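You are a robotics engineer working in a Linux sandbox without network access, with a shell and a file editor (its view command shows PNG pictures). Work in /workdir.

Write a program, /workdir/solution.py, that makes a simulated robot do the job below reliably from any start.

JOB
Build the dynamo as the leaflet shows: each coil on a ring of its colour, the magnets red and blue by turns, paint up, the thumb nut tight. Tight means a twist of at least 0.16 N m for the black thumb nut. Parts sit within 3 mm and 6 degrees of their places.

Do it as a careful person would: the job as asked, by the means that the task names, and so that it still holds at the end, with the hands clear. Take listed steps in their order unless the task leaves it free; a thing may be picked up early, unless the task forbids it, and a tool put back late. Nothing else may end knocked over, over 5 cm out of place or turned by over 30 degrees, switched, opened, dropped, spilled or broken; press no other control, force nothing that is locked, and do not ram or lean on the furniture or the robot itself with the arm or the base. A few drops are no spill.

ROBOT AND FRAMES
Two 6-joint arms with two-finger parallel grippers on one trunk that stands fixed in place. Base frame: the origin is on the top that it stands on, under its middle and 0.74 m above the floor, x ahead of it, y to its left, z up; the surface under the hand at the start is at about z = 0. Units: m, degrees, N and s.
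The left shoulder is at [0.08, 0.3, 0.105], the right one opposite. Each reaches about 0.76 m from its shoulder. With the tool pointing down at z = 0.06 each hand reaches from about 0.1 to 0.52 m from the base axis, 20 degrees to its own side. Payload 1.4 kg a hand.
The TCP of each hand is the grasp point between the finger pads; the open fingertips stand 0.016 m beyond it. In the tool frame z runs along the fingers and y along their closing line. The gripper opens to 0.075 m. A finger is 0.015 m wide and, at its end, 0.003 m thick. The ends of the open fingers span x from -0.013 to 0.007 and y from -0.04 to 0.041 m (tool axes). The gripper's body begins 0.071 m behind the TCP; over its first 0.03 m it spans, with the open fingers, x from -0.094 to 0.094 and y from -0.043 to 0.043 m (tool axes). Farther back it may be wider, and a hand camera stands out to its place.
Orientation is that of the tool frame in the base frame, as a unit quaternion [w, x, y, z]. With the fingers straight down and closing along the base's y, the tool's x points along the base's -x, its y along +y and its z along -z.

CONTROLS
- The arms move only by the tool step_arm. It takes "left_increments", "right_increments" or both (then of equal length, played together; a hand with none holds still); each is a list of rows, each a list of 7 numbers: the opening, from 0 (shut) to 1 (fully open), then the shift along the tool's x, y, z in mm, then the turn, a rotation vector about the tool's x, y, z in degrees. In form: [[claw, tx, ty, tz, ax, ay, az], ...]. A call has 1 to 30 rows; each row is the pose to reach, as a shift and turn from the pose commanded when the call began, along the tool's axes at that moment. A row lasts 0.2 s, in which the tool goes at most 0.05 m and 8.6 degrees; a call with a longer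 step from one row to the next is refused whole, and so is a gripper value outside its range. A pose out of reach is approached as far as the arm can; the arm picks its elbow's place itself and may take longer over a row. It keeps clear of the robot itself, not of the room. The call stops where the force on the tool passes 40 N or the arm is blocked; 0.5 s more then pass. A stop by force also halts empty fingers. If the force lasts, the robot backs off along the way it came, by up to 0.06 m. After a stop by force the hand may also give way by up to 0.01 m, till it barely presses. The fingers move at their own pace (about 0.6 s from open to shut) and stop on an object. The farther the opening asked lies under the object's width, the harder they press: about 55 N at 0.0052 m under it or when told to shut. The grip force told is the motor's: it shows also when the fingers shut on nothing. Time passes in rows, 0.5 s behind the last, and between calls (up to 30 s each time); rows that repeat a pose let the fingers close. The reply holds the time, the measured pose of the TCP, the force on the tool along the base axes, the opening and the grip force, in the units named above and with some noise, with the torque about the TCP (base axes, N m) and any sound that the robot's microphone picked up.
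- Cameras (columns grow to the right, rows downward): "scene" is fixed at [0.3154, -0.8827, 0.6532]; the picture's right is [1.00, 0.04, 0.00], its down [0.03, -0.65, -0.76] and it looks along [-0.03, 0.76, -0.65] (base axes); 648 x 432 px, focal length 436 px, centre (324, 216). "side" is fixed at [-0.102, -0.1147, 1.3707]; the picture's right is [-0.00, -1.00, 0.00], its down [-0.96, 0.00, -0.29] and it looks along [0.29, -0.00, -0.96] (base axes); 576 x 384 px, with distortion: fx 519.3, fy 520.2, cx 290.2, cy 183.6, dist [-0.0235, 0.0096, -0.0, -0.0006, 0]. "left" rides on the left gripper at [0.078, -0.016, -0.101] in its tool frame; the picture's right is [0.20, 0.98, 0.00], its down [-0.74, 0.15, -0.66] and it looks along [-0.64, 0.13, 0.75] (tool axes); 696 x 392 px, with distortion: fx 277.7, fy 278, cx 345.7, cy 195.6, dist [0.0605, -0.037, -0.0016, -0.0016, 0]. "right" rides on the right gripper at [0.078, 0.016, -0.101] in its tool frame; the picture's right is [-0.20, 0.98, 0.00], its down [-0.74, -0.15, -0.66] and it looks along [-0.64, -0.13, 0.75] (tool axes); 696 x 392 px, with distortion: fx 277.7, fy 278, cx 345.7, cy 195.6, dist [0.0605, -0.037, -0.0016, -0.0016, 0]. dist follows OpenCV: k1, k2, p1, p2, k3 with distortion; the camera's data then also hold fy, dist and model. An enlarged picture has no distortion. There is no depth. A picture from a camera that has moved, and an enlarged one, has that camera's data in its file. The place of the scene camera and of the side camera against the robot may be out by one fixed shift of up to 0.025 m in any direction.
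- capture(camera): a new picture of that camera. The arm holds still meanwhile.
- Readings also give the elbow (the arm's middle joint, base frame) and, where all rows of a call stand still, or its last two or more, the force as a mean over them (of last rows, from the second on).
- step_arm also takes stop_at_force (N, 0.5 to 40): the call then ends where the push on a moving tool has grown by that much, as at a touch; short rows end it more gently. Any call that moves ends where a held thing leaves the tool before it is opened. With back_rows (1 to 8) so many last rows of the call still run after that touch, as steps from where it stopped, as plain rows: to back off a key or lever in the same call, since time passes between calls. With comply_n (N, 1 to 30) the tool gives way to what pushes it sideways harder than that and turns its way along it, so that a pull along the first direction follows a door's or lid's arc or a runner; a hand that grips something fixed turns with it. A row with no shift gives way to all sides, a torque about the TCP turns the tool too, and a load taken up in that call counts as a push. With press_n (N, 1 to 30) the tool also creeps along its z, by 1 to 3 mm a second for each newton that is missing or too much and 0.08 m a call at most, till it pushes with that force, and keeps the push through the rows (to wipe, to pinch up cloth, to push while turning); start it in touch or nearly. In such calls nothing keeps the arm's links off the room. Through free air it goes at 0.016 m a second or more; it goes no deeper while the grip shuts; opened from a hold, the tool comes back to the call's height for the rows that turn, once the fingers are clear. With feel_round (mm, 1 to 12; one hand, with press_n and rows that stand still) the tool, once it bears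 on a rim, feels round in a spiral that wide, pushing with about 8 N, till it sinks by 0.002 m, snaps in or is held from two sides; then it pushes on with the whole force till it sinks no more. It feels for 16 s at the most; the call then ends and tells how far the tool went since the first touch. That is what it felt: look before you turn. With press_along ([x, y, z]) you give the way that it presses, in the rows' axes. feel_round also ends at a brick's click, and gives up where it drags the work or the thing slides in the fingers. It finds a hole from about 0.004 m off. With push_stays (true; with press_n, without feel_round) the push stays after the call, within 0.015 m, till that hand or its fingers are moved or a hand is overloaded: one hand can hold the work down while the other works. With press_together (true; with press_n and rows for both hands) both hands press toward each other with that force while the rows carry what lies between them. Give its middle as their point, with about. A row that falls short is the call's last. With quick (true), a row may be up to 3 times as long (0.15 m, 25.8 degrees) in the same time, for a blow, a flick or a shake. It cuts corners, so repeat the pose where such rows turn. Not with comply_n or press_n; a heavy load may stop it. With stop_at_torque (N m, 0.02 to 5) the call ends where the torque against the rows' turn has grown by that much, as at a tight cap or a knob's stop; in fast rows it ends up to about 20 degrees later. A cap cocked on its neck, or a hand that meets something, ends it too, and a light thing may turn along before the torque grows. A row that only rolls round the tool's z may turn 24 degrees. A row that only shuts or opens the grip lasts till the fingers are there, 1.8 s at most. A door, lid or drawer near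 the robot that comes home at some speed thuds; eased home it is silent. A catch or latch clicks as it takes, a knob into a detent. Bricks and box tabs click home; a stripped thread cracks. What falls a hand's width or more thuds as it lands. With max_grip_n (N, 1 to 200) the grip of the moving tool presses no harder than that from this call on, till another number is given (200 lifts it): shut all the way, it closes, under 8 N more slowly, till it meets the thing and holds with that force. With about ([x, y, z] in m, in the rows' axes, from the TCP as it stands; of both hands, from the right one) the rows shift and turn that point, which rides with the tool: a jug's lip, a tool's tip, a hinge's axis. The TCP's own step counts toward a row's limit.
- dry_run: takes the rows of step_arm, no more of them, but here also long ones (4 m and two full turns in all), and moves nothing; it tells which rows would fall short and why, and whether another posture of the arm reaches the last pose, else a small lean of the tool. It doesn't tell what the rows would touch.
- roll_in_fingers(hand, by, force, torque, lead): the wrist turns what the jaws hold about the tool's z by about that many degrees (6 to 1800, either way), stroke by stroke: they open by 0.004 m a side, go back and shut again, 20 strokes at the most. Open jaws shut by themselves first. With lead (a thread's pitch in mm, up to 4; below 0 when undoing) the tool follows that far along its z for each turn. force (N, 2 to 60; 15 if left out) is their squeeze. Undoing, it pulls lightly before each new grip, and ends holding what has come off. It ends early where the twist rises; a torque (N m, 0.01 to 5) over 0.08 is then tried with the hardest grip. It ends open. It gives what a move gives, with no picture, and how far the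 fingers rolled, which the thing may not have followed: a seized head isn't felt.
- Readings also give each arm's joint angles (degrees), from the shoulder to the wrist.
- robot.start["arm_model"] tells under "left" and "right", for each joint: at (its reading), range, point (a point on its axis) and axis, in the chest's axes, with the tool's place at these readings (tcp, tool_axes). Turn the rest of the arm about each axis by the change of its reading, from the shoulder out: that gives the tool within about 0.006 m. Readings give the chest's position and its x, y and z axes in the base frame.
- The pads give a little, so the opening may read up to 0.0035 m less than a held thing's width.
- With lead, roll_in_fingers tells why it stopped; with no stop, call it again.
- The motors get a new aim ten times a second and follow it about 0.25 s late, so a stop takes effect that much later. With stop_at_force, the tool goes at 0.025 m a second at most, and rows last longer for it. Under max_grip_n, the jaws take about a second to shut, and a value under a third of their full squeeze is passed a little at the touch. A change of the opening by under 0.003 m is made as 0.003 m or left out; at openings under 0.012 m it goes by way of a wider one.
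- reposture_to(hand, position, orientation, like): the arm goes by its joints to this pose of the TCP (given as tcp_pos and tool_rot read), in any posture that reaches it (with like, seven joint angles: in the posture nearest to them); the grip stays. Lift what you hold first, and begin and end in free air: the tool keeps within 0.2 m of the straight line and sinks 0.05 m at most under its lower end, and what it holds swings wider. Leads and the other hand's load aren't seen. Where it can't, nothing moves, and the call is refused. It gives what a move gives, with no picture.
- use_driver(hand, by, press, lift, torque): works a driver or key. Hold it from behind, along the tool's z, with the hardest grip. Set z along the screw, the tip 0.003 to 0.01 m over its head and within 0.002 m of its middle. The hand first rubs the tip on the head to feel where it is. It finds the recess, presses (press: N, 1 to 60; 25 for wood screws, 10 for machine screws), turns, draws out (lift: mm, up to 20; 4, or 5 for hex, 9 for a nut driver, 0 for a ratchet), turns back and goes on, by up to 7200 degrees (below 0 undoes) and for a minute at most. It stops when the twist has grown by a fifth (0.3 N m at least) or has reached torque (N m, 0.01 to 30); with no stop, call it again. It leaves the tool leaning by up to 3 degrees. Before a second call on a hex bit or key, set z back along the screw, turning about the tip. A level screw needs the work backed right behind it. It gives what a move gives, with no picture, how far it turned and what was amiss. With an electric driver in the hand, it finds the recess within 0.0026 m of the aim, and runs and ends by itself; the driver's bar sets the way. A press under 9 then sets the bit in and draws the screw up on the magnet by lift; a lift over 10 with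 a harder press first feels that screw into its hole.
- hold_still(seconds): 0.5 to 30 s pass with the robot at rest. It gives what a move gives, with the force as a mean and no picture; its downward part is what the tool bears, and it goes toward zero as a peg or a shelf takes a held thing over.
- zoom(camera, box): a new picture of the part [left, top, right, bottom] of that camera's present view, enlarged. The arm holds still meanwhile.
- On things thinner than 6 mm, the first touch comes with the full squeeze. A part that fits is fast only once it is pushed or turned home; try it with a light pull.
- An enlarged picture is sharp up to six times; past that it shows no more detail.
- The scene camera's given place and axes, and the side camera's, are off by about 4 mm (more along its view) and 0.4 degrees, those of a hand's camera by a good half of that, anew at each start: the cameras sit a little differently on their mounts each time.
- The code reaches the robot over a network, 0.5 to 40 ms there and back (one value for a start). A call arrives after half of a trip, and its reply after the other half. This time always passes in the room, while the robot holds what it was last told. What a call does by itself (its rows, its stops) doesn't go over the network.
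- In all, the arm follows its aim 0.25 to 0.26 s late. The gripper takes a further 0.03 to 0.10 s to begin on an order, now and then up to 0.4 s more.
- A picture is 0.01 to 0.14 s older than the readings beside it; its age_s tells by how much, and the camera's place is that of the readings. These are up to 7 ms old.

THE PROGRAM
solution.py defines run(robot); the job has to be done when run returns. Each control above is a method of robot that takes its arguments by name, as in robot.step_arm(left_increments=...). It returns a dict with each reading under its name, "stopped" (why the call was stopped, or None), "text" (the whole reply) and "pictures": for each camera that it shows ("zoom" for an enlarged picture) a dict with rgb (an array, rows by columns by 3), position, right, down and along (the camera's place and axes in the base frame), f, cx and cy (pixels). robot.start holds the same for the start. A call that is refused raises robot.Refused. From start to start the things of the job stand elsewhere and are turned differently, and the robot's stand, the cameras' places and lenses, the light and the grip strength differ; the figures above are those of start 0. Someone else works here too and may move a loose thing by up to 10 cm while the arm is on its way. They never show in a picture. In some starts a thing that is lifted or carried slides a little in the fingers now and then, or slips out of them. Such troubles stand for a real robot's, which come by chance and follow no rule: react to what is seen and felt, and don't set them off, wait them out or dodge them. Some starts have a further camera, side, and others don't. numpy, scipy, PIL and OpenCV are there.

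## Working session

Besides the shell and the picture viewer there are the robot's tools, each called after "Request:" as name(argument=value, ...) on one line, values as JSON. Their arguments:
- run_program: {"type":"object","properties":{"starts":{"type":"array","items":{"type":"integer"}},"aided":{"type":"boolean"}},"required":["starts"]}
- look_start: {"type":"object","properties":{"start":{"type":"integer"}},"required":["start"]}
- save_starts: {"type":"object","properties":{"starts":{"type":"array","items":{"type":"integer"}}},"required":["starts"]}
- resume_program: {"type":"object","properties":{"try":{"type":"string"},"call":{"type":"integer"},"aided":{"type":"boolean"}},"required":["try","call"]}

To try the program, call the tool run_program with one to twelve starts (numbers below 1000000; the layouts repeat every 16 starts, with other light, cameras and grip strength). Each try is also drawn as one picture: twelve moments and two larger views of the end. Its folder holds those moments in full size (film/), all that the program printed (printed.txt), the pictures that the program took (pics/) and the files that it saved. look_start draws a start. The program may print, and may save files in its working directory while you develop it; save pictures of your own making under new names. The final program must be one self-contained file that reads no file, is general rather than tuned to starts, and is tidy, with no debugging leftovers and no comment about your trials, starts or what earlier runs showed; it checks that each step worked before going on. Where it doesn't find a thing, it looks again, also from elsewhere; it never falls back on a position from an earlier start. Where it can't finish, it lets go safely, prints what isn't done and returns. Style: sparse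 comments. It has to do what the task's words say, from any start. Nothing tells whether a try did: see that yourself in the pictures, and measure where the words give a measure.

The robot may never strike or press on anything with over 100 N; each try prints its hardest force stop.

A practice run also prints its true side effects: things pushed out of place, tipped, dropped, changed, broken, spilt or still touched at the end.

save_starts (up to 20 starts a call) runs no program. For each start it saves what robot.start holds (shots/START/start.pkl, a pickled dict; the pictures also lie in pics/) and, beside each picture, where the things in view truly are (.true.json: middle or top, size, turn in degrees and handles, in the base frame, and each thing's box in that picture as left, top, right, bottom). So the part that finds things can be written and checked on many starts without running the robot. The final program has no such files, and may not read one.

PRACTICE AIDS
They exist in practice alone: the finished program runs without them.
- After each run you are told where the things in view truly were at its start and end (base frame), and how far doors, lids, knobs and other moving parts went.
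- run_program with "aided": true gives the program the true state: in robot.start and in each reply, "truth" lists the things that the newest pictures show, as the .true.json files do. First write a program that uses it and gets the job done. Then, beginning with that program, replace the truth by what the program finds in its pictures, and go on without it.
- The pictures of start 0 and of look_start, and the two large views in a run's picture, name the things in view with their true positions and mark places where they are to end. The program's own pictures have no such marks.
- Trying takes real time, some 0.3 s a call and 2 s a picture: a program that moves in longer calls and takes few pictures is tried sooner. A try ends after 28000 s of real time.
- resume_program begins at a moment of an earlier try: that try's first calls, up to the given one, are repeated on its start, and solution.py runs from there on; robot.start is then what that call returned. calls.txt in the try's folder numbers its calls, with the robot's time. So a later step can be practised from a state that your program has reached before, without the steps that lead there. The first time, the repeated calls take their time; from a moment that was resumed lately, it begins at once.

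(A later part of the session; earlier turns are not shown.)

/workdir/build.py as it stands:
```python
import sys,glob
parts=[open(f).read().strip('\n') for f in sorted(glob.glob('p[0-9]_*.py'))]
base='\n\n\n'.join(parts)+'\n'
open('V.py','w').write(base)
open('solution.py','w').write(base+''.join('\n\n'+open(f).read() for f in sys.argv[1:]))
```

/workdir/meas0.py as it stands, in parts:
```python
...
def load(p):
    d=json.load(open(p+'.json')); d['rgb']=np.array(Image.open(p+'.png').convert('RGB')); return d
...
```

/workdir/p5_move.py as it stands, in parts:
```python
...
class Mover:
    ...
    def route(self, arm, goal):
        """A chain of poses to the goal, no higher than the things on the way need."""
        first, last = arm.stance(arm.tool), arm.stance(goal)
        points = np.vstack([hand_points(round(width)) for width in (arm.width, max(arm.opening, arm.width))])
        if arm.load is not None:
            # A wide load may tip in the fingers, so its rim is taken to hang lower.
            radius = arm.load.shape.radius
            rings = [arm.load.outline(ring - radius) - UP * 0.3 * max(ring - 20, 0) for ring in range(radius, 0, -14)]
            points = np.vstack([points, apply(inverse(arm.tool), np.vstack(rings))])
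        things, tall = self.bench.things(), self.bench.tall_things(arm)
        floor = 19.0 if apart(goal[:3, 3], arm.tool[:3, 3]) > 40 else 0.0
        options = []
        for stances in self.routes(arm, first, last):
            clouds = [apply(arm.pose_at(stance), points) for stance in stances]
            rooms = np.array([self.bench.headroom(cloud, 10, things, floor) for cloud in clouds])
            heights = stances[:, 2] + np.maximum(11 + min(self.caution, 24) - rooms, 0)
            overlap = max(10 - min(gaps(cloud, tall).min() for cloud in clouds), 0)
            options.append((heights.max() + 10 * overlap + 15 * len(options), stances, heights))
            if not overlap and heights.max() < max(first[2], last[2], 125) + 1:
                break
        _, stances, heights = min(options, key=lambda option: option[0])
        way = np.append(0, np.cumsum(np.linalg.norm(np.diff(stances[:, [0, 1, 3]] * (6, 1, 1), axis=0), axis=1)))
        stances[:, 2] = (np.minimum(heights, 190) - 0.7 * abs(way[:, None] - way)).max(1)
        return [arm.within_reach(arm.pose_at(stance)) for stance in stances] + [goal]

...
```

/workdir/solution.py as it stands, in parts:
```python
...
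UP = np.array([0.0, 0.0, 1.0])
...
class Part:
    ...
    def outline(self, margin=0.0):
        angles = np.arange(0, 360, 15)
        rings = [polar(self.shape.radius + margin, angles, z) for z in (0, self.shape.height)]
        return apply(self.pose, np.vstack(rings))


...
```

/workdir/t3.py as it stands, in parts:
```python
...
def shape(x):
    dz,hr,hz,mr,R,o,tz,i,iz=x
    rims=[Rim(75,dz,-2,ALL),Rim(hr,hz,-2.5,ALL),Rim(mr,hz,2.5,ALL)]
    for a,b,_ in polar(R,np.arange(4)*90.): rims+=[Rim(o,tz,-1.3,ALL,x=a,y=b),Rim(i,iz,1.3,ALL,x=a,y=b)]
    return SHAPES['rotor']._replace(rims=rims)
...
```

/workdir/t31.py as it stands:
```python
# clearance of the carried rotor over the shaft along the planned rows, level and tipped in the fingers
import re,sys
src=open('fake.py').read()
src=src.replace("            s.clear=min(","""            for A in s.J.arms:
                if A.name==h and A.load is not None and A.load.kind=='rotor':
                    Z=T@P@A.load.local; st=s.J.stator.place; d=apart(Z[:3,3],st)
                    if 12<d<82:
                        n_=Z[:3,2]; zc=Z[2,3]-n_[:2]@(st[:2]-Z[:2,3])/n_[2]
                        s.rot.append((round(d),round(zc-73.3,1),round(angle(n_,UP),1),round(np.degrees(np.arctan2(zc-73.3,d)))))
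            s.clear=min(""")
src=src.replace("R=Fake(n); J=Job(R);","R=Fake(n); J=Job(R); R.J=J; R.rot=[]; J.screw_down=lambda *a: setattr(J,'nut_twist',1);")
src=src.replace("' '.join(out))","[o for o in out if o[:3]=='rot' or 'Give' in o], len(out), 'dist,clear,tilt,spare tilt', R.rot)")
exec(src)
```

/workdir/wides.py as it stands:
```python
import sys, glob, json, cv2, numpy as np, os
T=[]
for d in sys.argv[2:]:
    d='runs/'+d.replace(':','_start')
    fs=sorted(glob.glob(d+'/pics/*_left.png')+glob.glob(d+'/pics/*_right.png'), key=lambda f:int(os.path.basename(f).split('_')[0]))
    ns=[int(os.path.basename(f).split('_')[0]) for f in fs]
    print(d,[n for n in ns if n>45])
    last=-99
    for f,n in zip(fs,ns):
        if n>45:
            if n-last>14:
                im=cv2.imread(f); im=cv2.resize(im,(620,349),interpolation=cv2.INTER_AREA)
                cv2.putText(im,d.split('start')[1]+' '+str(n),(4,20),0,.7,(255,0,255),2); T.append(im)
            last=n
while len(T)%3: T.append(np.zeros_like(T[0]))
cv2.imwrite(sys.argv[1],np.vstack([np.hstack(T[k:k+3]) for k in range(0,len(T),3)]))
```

```bash
cd /workdir && python3 - <<'E'
def rep(f,a,b):
    s=open(f).read(); assert s.count(a)==1,(a,s.count(a)); open(f,'w').write(s.replace(a,b))
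rep('p5_move.py',"""            radius = arm.load.shape.radius
            rings = [arm.load.outline(ring - radius) - UP * 0.3 * max(ring - 20, 0) for ring in range(radius, 0, -14)]
""","""            rim = arm.load.shape.radius
            rings = [arm.load.outline(ring - rim) - UP * 0.3 * max(ring - 20, 0) for ring in np.arange(rim, 0, -14)]
""")
E
python3 build.py && awk 'length>120' solution.py | wc -l
(OMP_NUM_THREADS=1 python3 t31.py 0 1 2 3 4 5 6 7 > /tmp/a.txt &  OMP_NUM_THREADS=1 python3 t31.py 8 9 10 11 12 13 14 15 > /tmp/b.txt; wait); cat /tmp/a.txt /tmp/b.txt | sed 's/np.float64//g'; diff solution.py bak/12/solution.py
```

```text
0
0 (30, 'yellow[455.  11.]') 6s sim 253s ['rot:r0'] 16 dist,clear,tilt,spare tilt [(73, (27.5), (0.0), 21), (36, (19.1), (0.0), 28)]
1 (27, 'bearing[503.  92.]') 7s sim 272s ['rot:r0'] 18 dist,clear,tilt,spare tilt [(71, (27.5), (0.0), 21), (35, (16.3), (0.0), 25)]
2 (17, 'bearing[428. 325.]') 8s sim 247s ['rot:r0'] 15 dist,clear,tilt,spare tilt [(66, (27.3), (0.0), 23), (32, (16.6), (0.0), 27)]
3 (28, 'white[466.  17.]') 9s sim 264s ['rot:r0'] 17 dist,clear,tilt,spare tilt [(74, (27.5), (0.0), 20), (37, (16.8), (0.0), 25)]
4 (30, 'white[448. 179.]') 8s sim 277s ['rot:r16'] 18 dist,clear,tilt,spare tilt [(65, (27.5), (0.0), 23), (31, (18.4), (0.0), 30)]
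5 (17, 'sleeve[526. 369.]') 8s sim 258s ['rot:r16'] 16 dist,clear,tilt,spare tilt [(66, (27.5), (0.0), 22), (32, (18.6), (0.0), 30)]
6 (29, 'bearing[497. 332.]') 7s sim 255s ['rot:r0'] 15 dist,clear,tilt,spare tilt [(68, (27.4), (2.0), 22), (34, (17.6), (0.0), 28)]
7 (28, 'sleeve[421.   9.]') 7s sim 246s ['rot:r0'] 15 dist,clear,tilt,spare tilt [(75, (27.5), (0.0), 20), (37, (16.9), (0.0), 25)]
8 (30, 'green[508. 189.]') 8s sim 249s ['rot:r0'] 15 dist,clear,tilt,spare tilt [(73, (27.5), (2.0), 21), (37, (18.5), (0.0), 27)]
9 (29, 'bearing[387. -80.]') 9s sim 243s ['rot:r0'] 15 dist,clear,tilt,spare tilt [(65, (26.8), (0.0), 22), (31, (16.3), (0.0), 27)]
10 (29, 'bearing[467. 257.]') 7s sim 244s ['rot:r0'] 15 dist,clear,tilt,spare tilt [(69, (27.6), (1.1), 22), (35, (18.0), (0.0), 27)]
11 (23, 'yellow[453.  87.]') 6s sim 258s ['rot:r0'] 16 dist,clear,tilt,spare tilt [(67, (27.5), (0.0), 22), (33, (15.6), (0.0), 25)]
12 (27, 'yellow[430.  87.]') 9s sim 250s ['rot:r0'] 15 dist,clear,tilt,spare tilt [(72, (27.5), (0.0), 21), (36, (16.3), (0.0), 25)]
13 (17, 'bearing[471.  75.]') 8s sim 238s ['rot:r0'] 15 dist,clear,tilt,spare tilt [(72, (27.5), (2.0), 21), (36, (18.3), (0.0), 27)]
14 (30, 'green[461. 252.]') 8s sim 248s ['rot:r0'] 15 dist,clear,tilt,spare tilt [(65, (27.3), (2.0), 23), (32, (17.2), (0.0), 28)]
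15 (27, 'sleeve[475. -39.]') 7s sim 244s ['rot:r0'] 15 dist,clear,tilt,spare tilt [(72, (27.5), (2.0), 21), (36, (18.6), (0.0), 27)]
1228,1229c1228,1229
<         room = gaps(spots, self.posts(arms[0], [part])).min(1) - part.shape.radius
<         room = np.minimum(room, -self.behind_front(spots, 40 + part.shape.radius))
---
>         room = gaps(spots, self.posts(arms[0], [part])).min(1)
>         room = np.minimum(room, -self.behind_front(spots, 40)) - part.shape.radius
1324,1326c1324
<             # A wide load may tip in the fingers, so its rim is taken to hang lower.
<             rim = arm.load.shape.radius
<             rings = [arm.load.outline(ring - rim) - UP * 0.3 * max(ring - 20, 0) for ring in np.arange(rim, 0, -14)]
---
>             rings = [arm.load.outline(-inset) for inset in range(0, int(arm.load.shape.radius), 14)]
```

```bash
cd /workdir && mkdir -p bak/13 && cp p*.py solution.py bak/13/
```

```text
(no output)
```

Request:
run_program(starts=[142,143,144,145,146,147,148,149,150,151,152,153], aided=false)

```text
start 142: the program ran to its end; ended at 718 s after 505 calls; force stops 0; side effects: none; picture: runs/028_start142/film.png
truly, at the start (base frame, m): yellow coil middle [0.363, 0.17, 0.009], turned 83.0 degrees; green coil middle [0.234, 0.146, 0.009], turned -101.0 degrees; white coil middle [0.444, 0.137, 0.009], turned 117.0 degrees; yellow coil middle [0.313, 0.381, 0.009], turned -36.0 degrees; green coil middle [0.461, 0.252, 0.009], turned -172.0 degrees; white coil middle [0.235, 0.216, 0.009], turned -119.0 degrees; brass shaft sleeve middle [0.145, 0.018, 0.012], turned -37.0 degrees; rotor bearing middle [0.549, 0.372, 0.005], turned 173.0 degrees; magnet rotor middle [0.417, -0.19, 0.013], turned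 -93.0 degrees; rotor bearing middle [0.217, 0.373, 0.005], turned 176.0 degrees; red rotor magnet middle [0.25, -0.141, 0.008], turned -140.0 degrees; blue rotor magnet middle [0.047, -0.158, 0.008], turned 120.0 degrees; red rotor magnet middle [0.154, -0.197, 0.008], turned 175.0 degrees; blue rotor magnet middle [0.335, -0.403, 0.008], turned -112.0 degrees; black thumb nut middle [0.345, -0.349, 0.008], turned 161.0 degrees; stator plate middle [0.303, -0.01, 0.037], turned -90.0 degrees
truly, at the end (base frame, m): yellow coil middle [0.276, 0.037, 0.021], turned 54.0 degrees; green coil middle [0.358, -0.01, 0.021], turned -104.0 degrees; white coil middle [0.331, 0.037, 0.021], turned -175.0 degrees; yellow coil middle [0.331, -0.057, 0.021], turned -47.0 degrees; green coil middle [0.248, -0.01, 0.021], turned 136.0 degrees; white coil middle [0.276, -0.058, 0.021], turned -153.0 degrees; brass shaft sleeve middle [0.302, -0.01, 0.024], turned -61.0 degrees; rotor bearing middle [0.303, -0.01, 0.059], turned -180.0 degrees; magnet rotor middle [0.302, -0.01, 0.049], turned -60.0 degrees; rotor bearing middle [0.303, -0.01, 0.04], turned 117.0 degrees; red rotor magnet middle [0.355, -0.024, 0.048], turned -137.0 degrees; blue rotor magnet middle [0.316, 0.043, 0.048], turned 76.0 degrees; red rotor magnet middle [0.249, 0.003, 0.048], turned -177.0 degrees; blue rotor magnet middle [0.288, -0.063, 0.048], turned -44.0 degrees; black thumb nut middle [0.303, -0.01, 0.072], turned 35.0 degrees; stator plate middle [0.303, -0.01, 0.037], turned -90.0 degrees
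Trying again: the green coil slipped out of the fingers.
The dynamo is built; the nut took a twist of 0.33 N m.

start 143: the program ran to its end; ended at 716 s after 618 calls; force stops 0; side effects: none; picture: runs/028_start143/film.png
truly, at the start (base frame, m): yellow coil middle [0.357, 0.224, 0.009], turned -84.0 degrees; green coil middle [0.289, 0.151, 0.009], turned -177.0 degrees; white coil middle [0.469, 0.08, 0.009], turned 4.0 degrees; yellow coil middle [0.109, 0.157, 0.009], turned -179.0 degrees; green coil middle [0.447, 0.285, 0.009], turned -37.0 degrees; white coil middle [0.169, 0.202, 0.009], turned -144.0 degrees; brass shaft sleeve middle [0.475, -0.039, 0.012], turned -178.0 degrees; rotor bearing middle [0.4, 0.151, 0.005], turned 10.0 degrees; magnet rotor middle [0.41, -0.226, 0.013], turned -88.0 degrees; rotor bearing middle [0.28, 0.211, 0.005], turned 147.0 degrees; red rotor magnet middle [0.232, -0.147, 0.008], turned -121.0 degrees; blue rotor magnet middle [0.27, -0.212, 0.008], turned -3.0 degrees; red rotor magnet middle [0.181, -0.213, 0.008], turned 155.0 degrees; blue rotor magnet middle [0.159, -0.296, 0.008], turned -136.0 degrees; black thumb nut middle [0.232, -0.48, 0.008], turned -45.0 degrees; stator plate middle [0.303, -0.01, 0.037], turned -90.0 degrees
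truly, at the end (base frame, m): yellow coil middle [0.276, 0.037, 0.021], turned -122.0 degrees; green coil middle [0.357, -0.01, 0.021], turned 171.0 degrees; white coil middle [0.331, 0.037, 0.021], turned -2.0 degrees; yellow coil middle [0.33, -0.057, 0.021], turned -128.0 degrees; green coil middle [0.249, -0.01, 0.021], turned -104.0 degrees; white coil middle [0.276, -0.057, 0.021], turned 170.0 degrees; brass shaft sleeve middle [0.303, -0.01, 0.024], turned -59.0 degrees; rotor bearing middle [0.303, -0.01, 0.04], turned -18.0 degrees; magnet rotor middle [0.303, -0.011, 0.049], turned -50.0 degrees; rotor bearing middle [0.303, -0.01, 0.059], turned 121.0 degrees; red rotor magnet middle [0.357, -0.015, 0.048], turned -118.0 degrees; blue rotor magnet middle [0.307, 0.044, 0.048], turned 78.0 degrees; red rotor magnet middle [0.249, -0.006, 0.048], turned -171.0 degrees; blue rotor magnet middle [0.297, -0.065, 0.048], turned -43.0 degrees; black thumb nut middle [0.303, -0.01, 0.072], turned -61.0 degrees; stator plate middle [0.303, -0.01, 0.037], turned -90.0 degrees
Trying again: the green coil slipped out of the fingers.
The dynamo is built; the nut took a twist of 0.31 N m.

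start 144: the program ran to its end; ended at 612 s after 439 calls; force stops 0; side effects: none; picture: runs/028_start144/film.png
truly, at the start (base frame, m): yellow coil middle [0.455, 0.011, 0.009], turned -109.0 degrees; green coil middle [0.138, 0.037, 0.009], turned -83.0 degrees; white coil middle [0.326, 0.027, 0.009], turned -138.0 degrees; yellow coil middle [0.25, 0.015, 0.009], turned -117.0 degrees; green coil middle [0.329, 0.281, 0.009], turned 31.0 degrees; white coil middle [0.318, 0.163, 0.009], turned -109.0 degrees; brass shaft sleeve middle [0.438, 0.072, 0.012], turned 59.0 degrees; rotor bearing middle [0.45, -0.062, 0.005], turned 171.0 degrees; magnet rotor middle [0.407, -0.324, 0.013], turned -93.0 degrees; rotor bearing middle [0.384, 0.144, 0.005], turned 4.0 degrees; red rotor magnet middle [0.289, -0.238, 0.008], turned -66.0 degrees; blue rotor magnet middle [0.265, -0.305, 0.008], turned -143.0 degrees; red rotor magnet middle [0.178, -0.18, 0.008], turned 11.0 degrees; blue rotor magnet middle [0.278, -0.402, 0.008], turned 86.0 degrees; black thumb nut middle [0.311, -0.54, 0.008], turned -101.0 degrees; stator plate middle [0.303, -0.11, 0.037], turned -90.0 degrees
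truly, at the end (base frame, m): yellow coil middle [0.331, -0.157, 0.021], turned -109.0 degrees; green coil middle [0.358, -0.11, 0.021], turned -129.0 degrees; white coil middle [0.33, -0.063, 0.021], turned -108.0 degrees; yellow coil middle [0.276, -0.063, 0.021], turned -127.0 degrees; green coil middle [0.249, -0.11, 0.021], turned -30.0 degrees; white coil middle [0.276, -0.157, 0.021], turned -146.0 degrees; brass shaft sleeve middle [0.303, -0.11, 0.024], turned 31.0 degrees; rotor bearing middle [0.303, -0.11, 0.04], turned -130.0 degrees; magnet rotor middle [0.303, -0.11, 0.049], turned -46.0 degrees; rotor bearing middle [0.303, -0.11, 0.059], turned -38.0 degrees; red rotor magnet middle [0.357, -0.11, 0.048], turned -48.0 degrees; blue rotor magnet middle [0.303, -0.055, 0.048], turned -96.0 degrees; red rotor magnet middle [0.248, -0.11, 0.048], turned 13.0 degrees; blue rotor magnet middle [0.302, -0.165, 0.048], turned 172.0 degrees; black thumb nut middle [0.303, -0.11, 0.072], turned -134.0 degrees; stator plate middle [0.303, -0.11, 0.037], turned -90.0 degrees
The dynamo is built; the nut took a twist of 0.34 N m.

start 145: the program ran to its end; ended at 686 s after 563 calls; force stops 0; side effects: none; picture: runs/028_start145/film.png
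truly, at the start (base frame, m): yellow coil middle [0.415, 0.022, 0.009], turned 95.0 degrees; green coil middle [0.076, -0.08, 0.009], turned -87.0 degrees; white coil middle [0.286, -0.057, 0.009], turned 102.0 degrees; yellow coil middle [0.307, 0.146, 0.009], turned 68.0 degrees; green coil middle [0.379, 0.158, 0.009], turned 134.0 degrees; white coil middle [0.157, -0.062, 0.009], turned 100.0 degrees; brass shaft sleeve middle [0.21, 0.005, 0.012], turned 74.0 degrees; rotor bearing middle [0.503, 0.092, 0.005], turned 106.0 degrees; magnet rotor middle [0.402, -0.419, 0.013], turned 22.0 degrees; rotor bearing middle [0.478, 0.022, 0.005], turned 3.0 degrees; red rotor magnet middle [0.179, -0.283, 0.008], turned -132.0 degrees; blue rotor magnet middle [0.152, -0.367, 0.008], turned -174.0 degrees; red rotor magnet middle [0.205, -0.432, 0.008], turned -122.0 degrees; blue rotor magnet middle [0.246, -0.517, 0.008], turned 40.0 degrees; black thumb nut middle [0.269, -0.449, 0.008], turned -79.0 degrees; stator plate middle [0.303, -0.21, 0.037], turned -90.0 degrees
truly, at the end (base frame, m): yellow coil middle [0.275, -0.162, 0.021], turned 15.0 degrees; green coil middle [0.358, -0.21, 0.021], turned -67.0 degrees; white coil middle [0.33, -0.162, 0.021], turned 132.0 degrees; yellow coil middle [0.331, -0.257, 0.021], turned 6.0 degrees; green coil middle [0.249, -0.21, 0.021], turned 79.0 degrees; white coil middle [0.276, -0.257, 0.021], turned 44.0 degrees; brass shaft sleeve middle [0.303, -0.21, 0.024], turned 34.0 degrees; rotor bearing middle [0.303, -0.21, 0.059], turned 61.0 degrees; magnet rotor middle [0.303, -0.21, 0.049], turned 63.0 degrees; rotor bearing middle [0.303, -0.21, 0.04], turned 9.0 degrees; red rotor magnet middle [0.355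, -0.193, 0.048], turned -80.0 degrees; blue rotor magnet middle [0.286, -0.158, 0.048], turned -34.0 degrees; red rotor magnet middle [0.25, -0.226, 0.048], turned -58.0 degrees; blue rotor magnet middle [0.32, -0.262, 0.048], turned 99.0 degrees; black thumb nut middle [0.303, -0.21, 0.072], turned -141.0 degrees; stator plate middle [0.303, -0.21, 0.037], turned -90.0 degrees
Trying again: there is no way to take the bearing.
The dynamo is built; the nut took a twist of 0.34 N m.

start 146: the program ran to its end; ended at 658 s after 618 calls; force stops 0; side effects: none; picture: runs/028_start146/film.png
truly, at the start (base frame, m): yellow coil middle [0.306, 0.261, 0.009], turned -94.0 degrees; green coil middle [0.128, 0.127, 0.009], turned -74.0 degrees; white coil middle [0.344, 0.176, 0.009], turned -111.0 degrees; yellow coil middle [0.33, 0.395, 0.009], turned 99.0 degrees; green coil middle [0.208, 0.392, 0.009], turned -68.0 degrees; white coil middle [0.199, 0.251, 0.009], turned 13.0 degrees; brass shaft sleeve middle [0.285, 0.199, 0.012], turned 160.0 degrees; rotor bearing middle [0.418, 0.202, 0.005], turned 69.0 degrees; magnet rotor middle [0.357, -0.144, 0.013], turned -172.0 degrees; rotor bearing middle [0.428, 0.325, 0.005], turned -172.0 degrees; red rotor magnet middle [0.077, 0.018, 0.008], turned -24.0 degrees; blue rotor magnet middle [0.039, -0.154, 0.008], turned 140.0 degrees; red rotor magnet middle [0.141, -0.165, 0.008], turned 174.0 degrees; blue rotor magnet middle [0.224, -0.232, 0.008], turned -154.0 degrees; black thumb nut middle [0.364, -0.319, 0.008], turned 155.0 degrees; dynamo leaflet middle [0.566, 0.132, 0.133], turned -90.0 degrees
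truly, at the end (base frame, m): yellow coil middle [0.226, 0.087, 0.021], turned -136.0 degrees; green coil middle [0.307, 0.04, 0.021], turned -54.0 degrees; white coil middle [0.28, 0.088, 0.021], turned -131.0 degrees; yellow coil middle [0.28, -0.007, 0.021], turned 85.0 degrees; green coil middle [0.198, 0.04, 0.021], turned -162.0 degrees; white coil middle [0.226, -0.007, 0.021], turned -48.0 degrees; brass shaft sleeve middle [0.253, 0.04, 0.024], turned 130.0 degrees; rotor bearing middle [0.253, 0.04, 0.04], turned 90.0 degrees; magnet rotor middle [0.253, 0.041, 0.049], turned -140.0 degrees; rotor bearing middle [0.253, 0.04, 0.059], turned 59.0 degrees; red rotor magnet middle [0.308, 0.036, 0.048], turned -47.0 degrees; blue rotor magnet middle [0.248, -0.015, 0.048], turned 121.0 degrees; red rotor magnet middle [0.198, 0.045, 0.048], turned -176.0 degrees; blue rotor magnet middle [0.257, 0.095, 0.048], turned -94.0 degrees; black thumb nut middle [0.253, 0.04, 0.072], turned 117.0 degrees; stator plate middle [0.253, 0.04, 0.037], turned -90.0 degrees
The dynamo is built; the nut took a twist of 0.30 N m.

start 147: the program ran to its end; ended at 676 s after 540 calls; force stops 0; side effects: none; picture: runs/028_start147/film.png
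truly, at the start (base frame, m): yellow coil middle [0.433, 0.118, 0.009], turned -109.0 degrees; green coil middle [0.256, 0.087, 0.009], turned -14.0 degrees; white coil middle [0.466, 0.017, 0.009], turned -63.0 degrees; yellow coil middle [0.117, 0.141, 0.009], turned 3.0 degrees; green coil middle [0.33, 0.063, 0.009], turned -94.0 degrees; white coil middle [0.171, -0.03, 0.009], turned -149.0 degrees; brass shaft sleeve middle [0.402, 0.206, 0.012], turned 147.0 degrees; rotor bearing middle [0.464, 0.18, 0.005], turned -40.0 degrees; magnet rotor middle [0.393, -0.375, 0.013], turned 176.0 degrees; rotor bearing middle [0.322, 0.141, 0.005], turned 51.0 degrees; red rotor magnet middle [0.162, -0.106, 0.008], turned -74.0 degrees; blue rotor magnet middle [0.263, -0.276, 0.008], turned -80.0 degrees; red rotor magnet middle [0.061, -0.153, 0.008], turned 38.0 degrees; blue rotor magnet middle [0.192, -0.423, 0.008], turned -165.0 degrees; black thumb nut middle [0.441, -0.5, 0.008], turned -18.0 degrees; stator plate middle [0.303, -0.11, 0.037], turned -90.0 degrees
truly, at the end (base frame, m): yellow coil middle [0.276, -0.062, 0.021], turned -131.0 degrees; green coil middle [0.249, -0.11, 0.021], turned -32.0 degrees; white coil middle [0.276, -0.157, 0.021], turned -92.0 degrees; yellow coil middle [0.33, -0.157, 0.021], turned -11.0 degrees; green coil middle [0.358, -0.11, 0.021], turned -54.0 degrees; white coil middle [0.33, -0.063, 0.021], turned -134.0 degrees; brass shaft sleeve middle [0.303, -0.11, 0.024], turned 102.0 degrees; rotor bearing middle [0.303, -0.11, 0.059], turned -89.0 degrees; magnet rotor middle [0.303, -0.11, 0.049], turned -131.0 degrees; rotor bearing middle [0.303, -0.11, 0.04], turned 5.0 degrees; red rotor magnet middle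 [0.357, -0.106, 0.048], turned -99.0 degrees; blue rotor magnet middle [0.299, -0.055, 0.048], turned -31.0 degrees; red rotor magnet middle [0.248, -0.114, 0.048], turned 8.0 degrees; blue rotor magnet middle [0.307, -0.165, 0.048], turned -64.0 degrees; black thumb nut middle [0.303, -0.11, 0.072], turned -64.0 degrees; stator plate middle [0.303, -0.11, 0.037], turned -90.0 degrees
The dynamo is built; the nut took a twist of 0.33 N m.

start 148: the program ran to its end; ended at 698 s after 515 calls; force stops 0; side effects: none; picture: runs/028_start148/film.png
truly, at the start (base frame, m): yellow coil middle [0.319, 0.317, 0.009], turned -89.0 degrees; green coil middle [0.174, 0.134, 0.009], turned -94.0 degrees; white coil middle [0.448, 0.179, 0.009], turned 55.0 degrees; yellow coil middle [0.222, 0.365, 0.009], turned 63.0 degrees; green coil middle [0.403, 0.378, 0.009], turned -98.0 degrees; white coil middle [0.24, 0.268, 0.009], turned 51.0 degrees; brass shaft sleeve middle [0.142, 0.397, 0.012], turned -95.0 degrees; rotor bearing middle [0.58, 0.365, 0.005], turned 88.0 degrees; magnet rotor middle [0.392, -0.103, 0.013], turned -97.0 degrees; rotor bearing middle [0.444, 0.035, 0.005], turned -175.0 degrees; red rotor magnet middle [0.134, 0.008, 0.008], turned -71.0 degrees; blue rotor magnet middle [0.275, -0.159, 0.008], turned -19.0 degrees; red rotor magnet middle [0.194, -0.091, 0.008], turned -16.0 degrees; blue rotor magnet middle [0.238, -0.258, 0.008], turned 150.0 degrees; black thumb nut middle [0.31, -0.351, 0.008], turned 8.0 degrees; stator plate middle [0.303, 0.09, 0.037], turned -90.0 degrees
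truly, at the end (base frame, m): yellow coil middle [0.276, 0.138, 0.021], turned -128.0 degrees; green coil middle [0.358, 0.091, 0.021], turned -76.0 degrees; white coil middle [0.33, 0.137, 0.021], turned 51.0 degrees; yellow coil middle [0.331, 0.043, 0.021], turned 40.0 degrees; green coil middle [0.249, 0.09, 0.021], turned -157.0 degrees; white coil middle [0.276, 0.043, 0.021], turned 13.0 degrees; rotor bearing middle [0.303, 0.09, 0.059], turned 44.0 degrees; magnet rotor middle [0.303, 0.091, 0.049], turned -70.0 degrees; rotor bearing middle [0.303, 0.09, 0.04], turned -82.0 degrees; red rotor magnet middle [0.353, 0.068, 0.048], turned -35.0 degrees; blue rotor magnet middle [0.327, 0.14, 0.048], turned 41.0 degrees; red rotor magnet middle [0.254, 0.114, 0.048], turned 13.0 degrees; blue rotor magnet middle [0.279, 0.041, 0.048], turned -155.0 degrees; black thumb nut middle [0.303, 0.09, 0.072], turned -9.0 degrees; stator plate middle [0.303, 0.09, 0.037], turned -90.0 degrees; stripped gear middle [0.158, -0.62, 0.013], turned -90.0 degrees
The dynamo is built; the nut took a twist of 0.30 N m.

start 149: the program ran to its end; ended at 927 s after 1672 calls; force stops 0; side effects: none; picture: runs/028_start149/film.png
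truly, at the start (base frame, m): yellow coil middle [0.369, 0.324, 0.009], turned -140.0 degrees; green coil middle [0.122, 0.148, 0.009], turned -160.0 degrees; white coil middle [0.405, 0.258, 0.009], turned -104.0 degrees; yellow coil middle [0.192, 0.44, 0.009], turned 118.0 degrees; green coil middle [0.342, 0.392, 0.009], turned 162.0 degrees; white coil middle [0.179, 0.326, 0.009], turned -134.0 degrees; brass shaft sleeve middle [0.526, 0.369, 0.012], turned -125.0 degrees; rotor bearing middle [0.455, 0.168, 0.005], turned 63.0 degrees; magnet rotor middle [0.378, -0.149, 0.013], turned -91.0 degrees; rotor bearing middle [0.395, 0.476, 0.005], turned 73.0 degrees; red rotor magnet middle [0.205, -0.025, 0.008], turned -79.0 degrees; blue rotor magnet middle [0.188, -0.134, 0.008], turned -56.0 degrees; red rotor magnet middle [0.101, -0.026, 0.008], turned -41.0 degrees; blue rotor magnet middle [0.117, -0.222, 0.008], turned 117.0 degrees; black thumb nut middle [0.256, -0.26, 0.008], turned -91.0 degrees; stator plate middle [0.303, 0.09, 0.037], turned -90.0 degrees
truly, at the end (base frame, m): green coil middle [0.357, 0.09, 0.021], turned -143.0 degrees; white coil middle [0.33, 0.138, 0.021], turned -19.0 degrees; yellow coil middle [0.331, 0.043, 0.021], turned 25.0 degrees; green coil middle [0.249, 0.09, 0.021], turned 96.0 degrees; white coil middle [0.276, 0.043, 0.021], turned 114.0 degrees; brass shaft sleeve middle [0.303, 0.09, 0.024], turned 116.0 degrees; rotor bearing middle [0.303, 0.09, 0.04], turned 93.0 degrees; magnet rotor middle [0.303, 0.09, 0.049], turned -57.0 degrees; rotor bearing middle [0.303, 0.09, 0.059], turned 1.0 degrees; red rotor magnet middle [0.356, 0.078, 0.048], turned -49.0 degrees; blue rotor magnet middle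 [0.314, 0.144, 0.048], turned 6.0 degrees; red rotor magnet middle [0.249, 0.102, 0.048], turned -24.0 degrees; blue rotor magnet middle [0.291, 0.036, 0.048], turned 168.0 degrees; black thumb nut middle [0.303, 0.09, 0.072], turned -134.0 degrees; stator plate middle [0.303, 0.09, 0.037], turned -90.0 degrees; stripped gear middle [0.158, -0.62, 0.013], turned -90.0 degrees
Trying again: the yellow coil slipped out of the fingers.
Trying again: the blue magnet is not where it was.
Trying again: the blue magnet is out of reach.
Trying again: the blue magnet is out of reach.
Trying again: the blue magnet is out of reach.
Trying again: the nut slipped out of the fingers.
The dynamo is built; the nut took a twist of 0.33 N m.

start 150: the program ran to its end; ended at 658 s after 468 calls; force stops 0; side effects: none; picture: runs/028_start150/film.png
truly, at the start (base frame, m): yellow coil middle [0.362, 0.138, 0.009], turned -156.0 degrees; green coil middle [0.3, 0.117, 0.009], turned -69.0 degrees; white coil middle [0.432, 0.192, 0.009], turned -55.0 degrees; yellow coil middle [0.35, 0.296, 0.009], turned -28.0 degrees; green coil middle [0.332, 0.22, 0.009], turned 175.0 degrees; white coil middle [0.21, 0.163, 0.009], turned 65.0 degrees; brass shaft sleeve middle [0.465, 0.0, 0.012], turned 116.0 degrees; rotor bearing middle [0.497, 0.332, 0.005], turned 99.0 degrees; magnet rotor middle [0.418, -0.241, 0.013], turned -91.0 degrees; rotor bearing middle [0.283, 0.342, 0.005], turned 26.0 degrees; red rotor magnet middle [0.121, -0.041, 0.008], turned -83.0 degrees; blue rotor magnet middle [0.279, -0.152, 0.008], turned -60.0 degrees; red rotor magnet middle [0.213, -0.206, 0.008], turned 44.0 degrees; blue rotor magnet middle [0.259, -0.358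, 0.008], turned 123.0 degrees; black thumb nut middle [0.333, -0.359, 0.008], turned 107.0 degrees; stator plate middle [0.303, -0.01, 0.037], turned -90.0 degrees
truly, at the end (base frame, m): yellow coil middle [0.276, 0.037, 0.021], turned 180.0 degrees; green coil middle [0.357, -0.01, 0.021], turned -78.0 degrees; white coil middle [0.276, -0.057, 0.021], turned -99.0 degrees; yellow coil middle [0.331, -0.057, 0.021], turned -82.0 degrees; green coil middle [0.248, -0.01, 0.021], turned 107.0 degrees; white coil middle [0.331, 0.037, 0.021], turned 174.0 degrees; brass shaft sleeve middle [0.303, -0.01, 0.024], turned 129.0 degrees; rotor bearing middle [0.303, -0.01, 0.059], turned 34.0 degrees; magnet rotor middle [0.303, -0.01, 0.049], turned -49.0 degrees; rotor bearing middle [0.303, -0.01, 0.04], turned -38.0 degrees; red rotor magnet middle [0.357, -0.015, 0.048], turned -114.0 degrees; blue rotor magnet middle [0.307, 0.044, 0.048], turned 12.0 degrees; red rotor magnet middle [0.247, -0.006, 0.048], turned 71.0 degrees; blue rotor magnet middle [0.298, -0.065, 0.048], turned -164.0 degrees; black thumb nut middle [0.303, -0.01, 0.072], turned 51.0 degrees; stator plate middle [0.303, -0.01, 0.037], turned -90.0 degrees
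Trying again: the green coil is not where it was.
The dynamo is built; the nut took a twist of 0.32 N m.

start 151: the program ran to its end; ended at 820 s after 635 calls; force stops 0; side effects: none; picture: runs/028_start151/film.png
truly, at the start (base frame, m): yellow coil middle [0.206, 0.108, 0.009], turned -78.0 degrees; green coil middle [0.147, 0.115, 0.009], turned -177.0 degrees; white coil middle [0.358, 0.076, 0.009], turned -93.0 degrees; yellow coil middle [0.242, 0.248, 0.009], turned -100.0 degrees; green coil middle [0.203, 0.344, 0.009], turned 82.0 degrees; white coil middle [0.36, 0.195, 0.009], turned -66.0 degrees; brass shaft sleeve middle [0.421, 0.009, 0.012], turned -79.0 degrees; rotor bearing middle [0.41, -0.07, 0.005], turned 77.0 degrees; magnet rotor middle [0.331, -0.282, 0.013], turned 1.0 degrees; rotor bearing middle [0.273, 0.123, 0.005], turned -62.0 degrees; red rotor magnet middle [0.065, -0.155, 0.008], turned 12.0 degrees; blue rotor magnet middle [0.181, -0.318, 0.008], turned 68.0 degrees; red rotor magnet middle [0.139, -0.192, 0.008], turned 32.0 degrees; blue rotor magnet middle [0.206, -0.391, 0.008], turned -107.0 degrees; black thumb nut middle [0.296, -0.408, 0.008], turned 65.0 degrees; stator plate middle [0.253, -0.06, 0.037], turned -90.0 degrees
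truly, at the end (base frame, m): yellow coil middle [0.226, -0.012, 0.021], turned -90.0 degrees; green coil middle [0.308, -0.06, 0.021], turned -158.0 degrees; white coil middle [0.28, -0.012, 0.021], turned -173.0 degrees; yellow coil middle [0.28, -0.107, 0.021], turned -146.0 degrees; green coil middle [0.199, -0.06, 0.021], turned -11.0 degrees; white coil middle [0.226, -0.107, 0.021], turned -115.0 degrees; brass shaft sleeve middle [0.254, -0.06, 0.024], turned -102.0 degrees; rotor bearing middle [0.253, -0.06, 0.04], turned 57.0 degrees; magnet rotor middle [0.253, -0.06, 0.049], turned 49.0 degrees; rotor bearing middle [0.253, -0.06, 0.059], turned -90.0 degrees; red rotor magnet middle [0.198, -0.063, 0.048], turned 50.0 degrees; blue rotor magnet middle [0.249, -0.005, 0.048], turned 160.0 degrees; red rotor magnet middle [0.308, -0.056, 0.048], turned 56.0 degrees; blue rotor magnet middle [0.257, -0.115, 0.048], turned -7.0 degrees; black thumb nut middle [0.253, -0.06, 0.072], turned 19.0 degrees; stator plate middle [0.253, -0.06, 0.037], turned -90.0 degrees
Trying again: the yellow coil slipped out of the fingers.
Trying again: the yellow coil is not where it was.
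Trying again: the red magnet slipped out of the fingers.
Trying again: the red magnet slipped out of the fingers.
Trying again: the blue magnet slipped out of the fingers.
The dynamo is built; the nut took a twist of 0.58 N m.

start 152: the program ran to its end; ended at 683 s after 531 calls; force stops 0; side effects: none; picture: runs/028_start152/film.png
truly, at the start (base frame, m): yellow coil middle [0.366, 0.239, 0.009], turned -44.0 degrees; green coil middle [0.284, 0.132, 0.009], turned -121.0 degrees; white coil middle [0.442, 0.048, 0.009], turned -144.0 degrees; yellow coil middle [0.189, 0.374, 0.009], turned 57.0 degrees; green coil middle [0.508, 0.189, 0.009], turned 82.0 degrees; white coil middle [0.157, 0.199, 0.009], turned -29.0 degrees; brass shaft sleeve middle [0.418, 0.315, 0.012], turned -7.0 degrees; rotor bearing middle [0.428, 0.377, 0.005], turned 38.0 degrees; magnet rotor middle [0.405, -0.231, 0.013], turned -97.0 degrees; rotor bearing middle [0.098, 0.047, 0.005], turned -139.0 degrees; red rotor magnet middle [0.138, -0.07, 0.008], turned -94.0 degrees; blue rotor magnet middle [0.051, -0.1, 0.008], turned -94.0 degrees; red rotor magnet middle [0.217, -0.135, 0.008], turned -146.0 degrees; blue rotor magnet middle [0.34, -0.412, 0.008], turned 66.0 degrees; black thumb nut middle [0.404, -0.381, 0.008], turned -77.0 degrees; dynamo leaflet middle [0.605, -0.077, 0.133], turned -90.0 degrees
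truly, at the end (base frame, m): yellow coil middle [0.276, 0.037, 0.021], turned -84.0 degrees; green coil middle [0.358, -0.01, 0.021], turned -114.0 degrees; white coil middle [0.33, 0.037, 0.021], turned -125.0 degrees; yellow coil middle [0.331, -0.057, 0.021], turned 12.0 degrees; green coil middle [0.249, -0.01, 0.021], turned -124.0 degrees; white coil middle [0.276, -0.057, 0.021], turned -49.0 degrees; brass shaft sleeve middle [0.303, -0.01, 0.024], turned -63.0 degrees; rotor bearing middle [0.303, -0.01, 0.059], turned -22.0 degrees; magnet rotor middle [0.303, -0.01, 0.049], turned -56.0 degrees; rotor bearing middle [0.303, -0.01, 0.04], turned -174.0 degrees; red rotor magnet middle [0.249, -0.001, 0.048], turned -64.0 degrees; blue rotor magnet middle [0.313, 0.044, 0.048], turned -47.0 degrees; red rotor magnet middle [0.357, -0.02, 0.048], turned -151.0 degrees; blue rotor magnet middle [0.292, -0.064, 0.048], turned 136.0 degrees; black thumb nut middle [0.303, -0.01, 0.072], turned 143.0 degrees; stator plate middle [0.303, -0.01, 0.037], turned -90.0 degrees
Trying again: the green coil is not where it was.
Trying again: the white coil slipped out of the fingers.
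Trying again: the bearing is not where it was.
The dynamo is built; the nut took a twist of 0.65 N m.

start 153: the program ran to its end; ended at 720 s after 683 calls; force stops 0; side effects: none; picture: runs/028_start153/film.png
truly, at the start (base frame, m): yellow coil middle [0.374, 0.13, 0.009], turned -70.0 degrees; green coil middle [0.245, 0.02, 0.009], turned -94.0 degrees; white coil middle [0.304, 0.054, 0.009], turned 16.0 degrees; yellow coil middle [0.138, 0.249, 0.009], turned -123.0 degrees; green coil middle [0.275, 0.127, 0.009], turned -147.0 degrees; white coil middle [0.195, 0.149, 0.009], turned 163.0 degrees; brass shaft sleeve middle [0.401, 0.028, 0.012], turned -180.0 degrees; rotor bearing middle [0.118, 0.017, 0.005], turned -9.0 degrees; magnet rotor middle [0.364, -0.291, 0.013], turned -94.0 degrees; rotor bearing middle [0.387, -0.08, 0.005], turned -55.0 degrees; red rotor magnet middle [0.054, -0.155, 0.008], turned 122.0 degrees; blue rotor magnet middle [0.153, -0.407, 0.008], turned 55.0 degrees; red rotor magnet middle [0.211, -0.353, 0.008], turned 44.0 degrees; blue rotor magnet middle [0.34, -0.425, 0.008], turned -46.0 degrees; black thumb nut middle [0.418, -0.525, 0.008], turned 41.0 degrees; dynamo leaflet middle [0.57, -0.114, 0.133], turned -89.0 degrees
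truly, at the end (base frame, m): yellow coil middle [0.226, -0.063, 0.021], turned -118.0 degrees; green coil middle [0.308, -0.109, 0.021], turned -118.0 degrees; white coil middle [0.28, -0.063, 0.021], turned 37.0 degrees; yellow coil middle [0.28, -0.157, 0.021], turned 141.0 degrees; green coil middle [0.199, -0.11, 0.021], turned 178.0 degrees; white coil middle [0.225, -0.157, 0.021], turned 121.0 degrees; brass shaft sleeve middle [0.253, -0.11, 0.024], turned 111.0 degrees; rotor bearing middle [0.253, -0.11, 0.059], turned -30.0 degrees; magnet rotor middle [0.253, -0.11, 0.049], turned -47.0 degrees; rotor bearing middle [0.253, -0.11, 0.04], turned -43.0 degrees; red rotor magnet middle [0.308, -0.111, 0.048], turned 12.0 degrees; blue rotor magnet middle [0.255, -0.055, 0.048], turned -164.0 degrees; red rotor magnet middle [0.198, -0.108, 0.048], turned 126.0 degrees; blue rotor magnet middle [0.251, -0.165, 0.048], turned 40.0 degrees; black thumb nut middle [0.253, -0.11, 0.072], turned 7.0 degrees; stator plate middle [0.253, -0.11, 0.037], turned -90.0 degrees
Trying again: the bearing slipped out of the fingers.
The dynamo is built; the nut took a twist of 0.31 N m.
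```

```bash
cd /workdir; python3 chk.py 028; python3 wides.py v/a.png 028:149; cat runs/028_*/printed.txt | sed 's/the [a-z]* *\(coil\|magnet\)*//; s/twist of.*//' | sed 's/Trying again: //' | sort | uniq -c; grep -l slipped runs/028_*/printed.txt | wc -l
```

```text
runs/028_start149 [599, 601, 603, 607, 609, 612, 826, 828, 830, 834, 836, 839, 1053, 1055, 1057, 1061, 1063, 1066, 1280, 1282, 1284, 1287, 1290, 1293, 1581]
      4  is not where it was.
      3  is out of reach.
      8  slipped out of the fingers.
     12 The dynamo is built; took a 
      1 is not where it was.
      2 slipped out of the fingers.
      1 there is no way to take .
6
```

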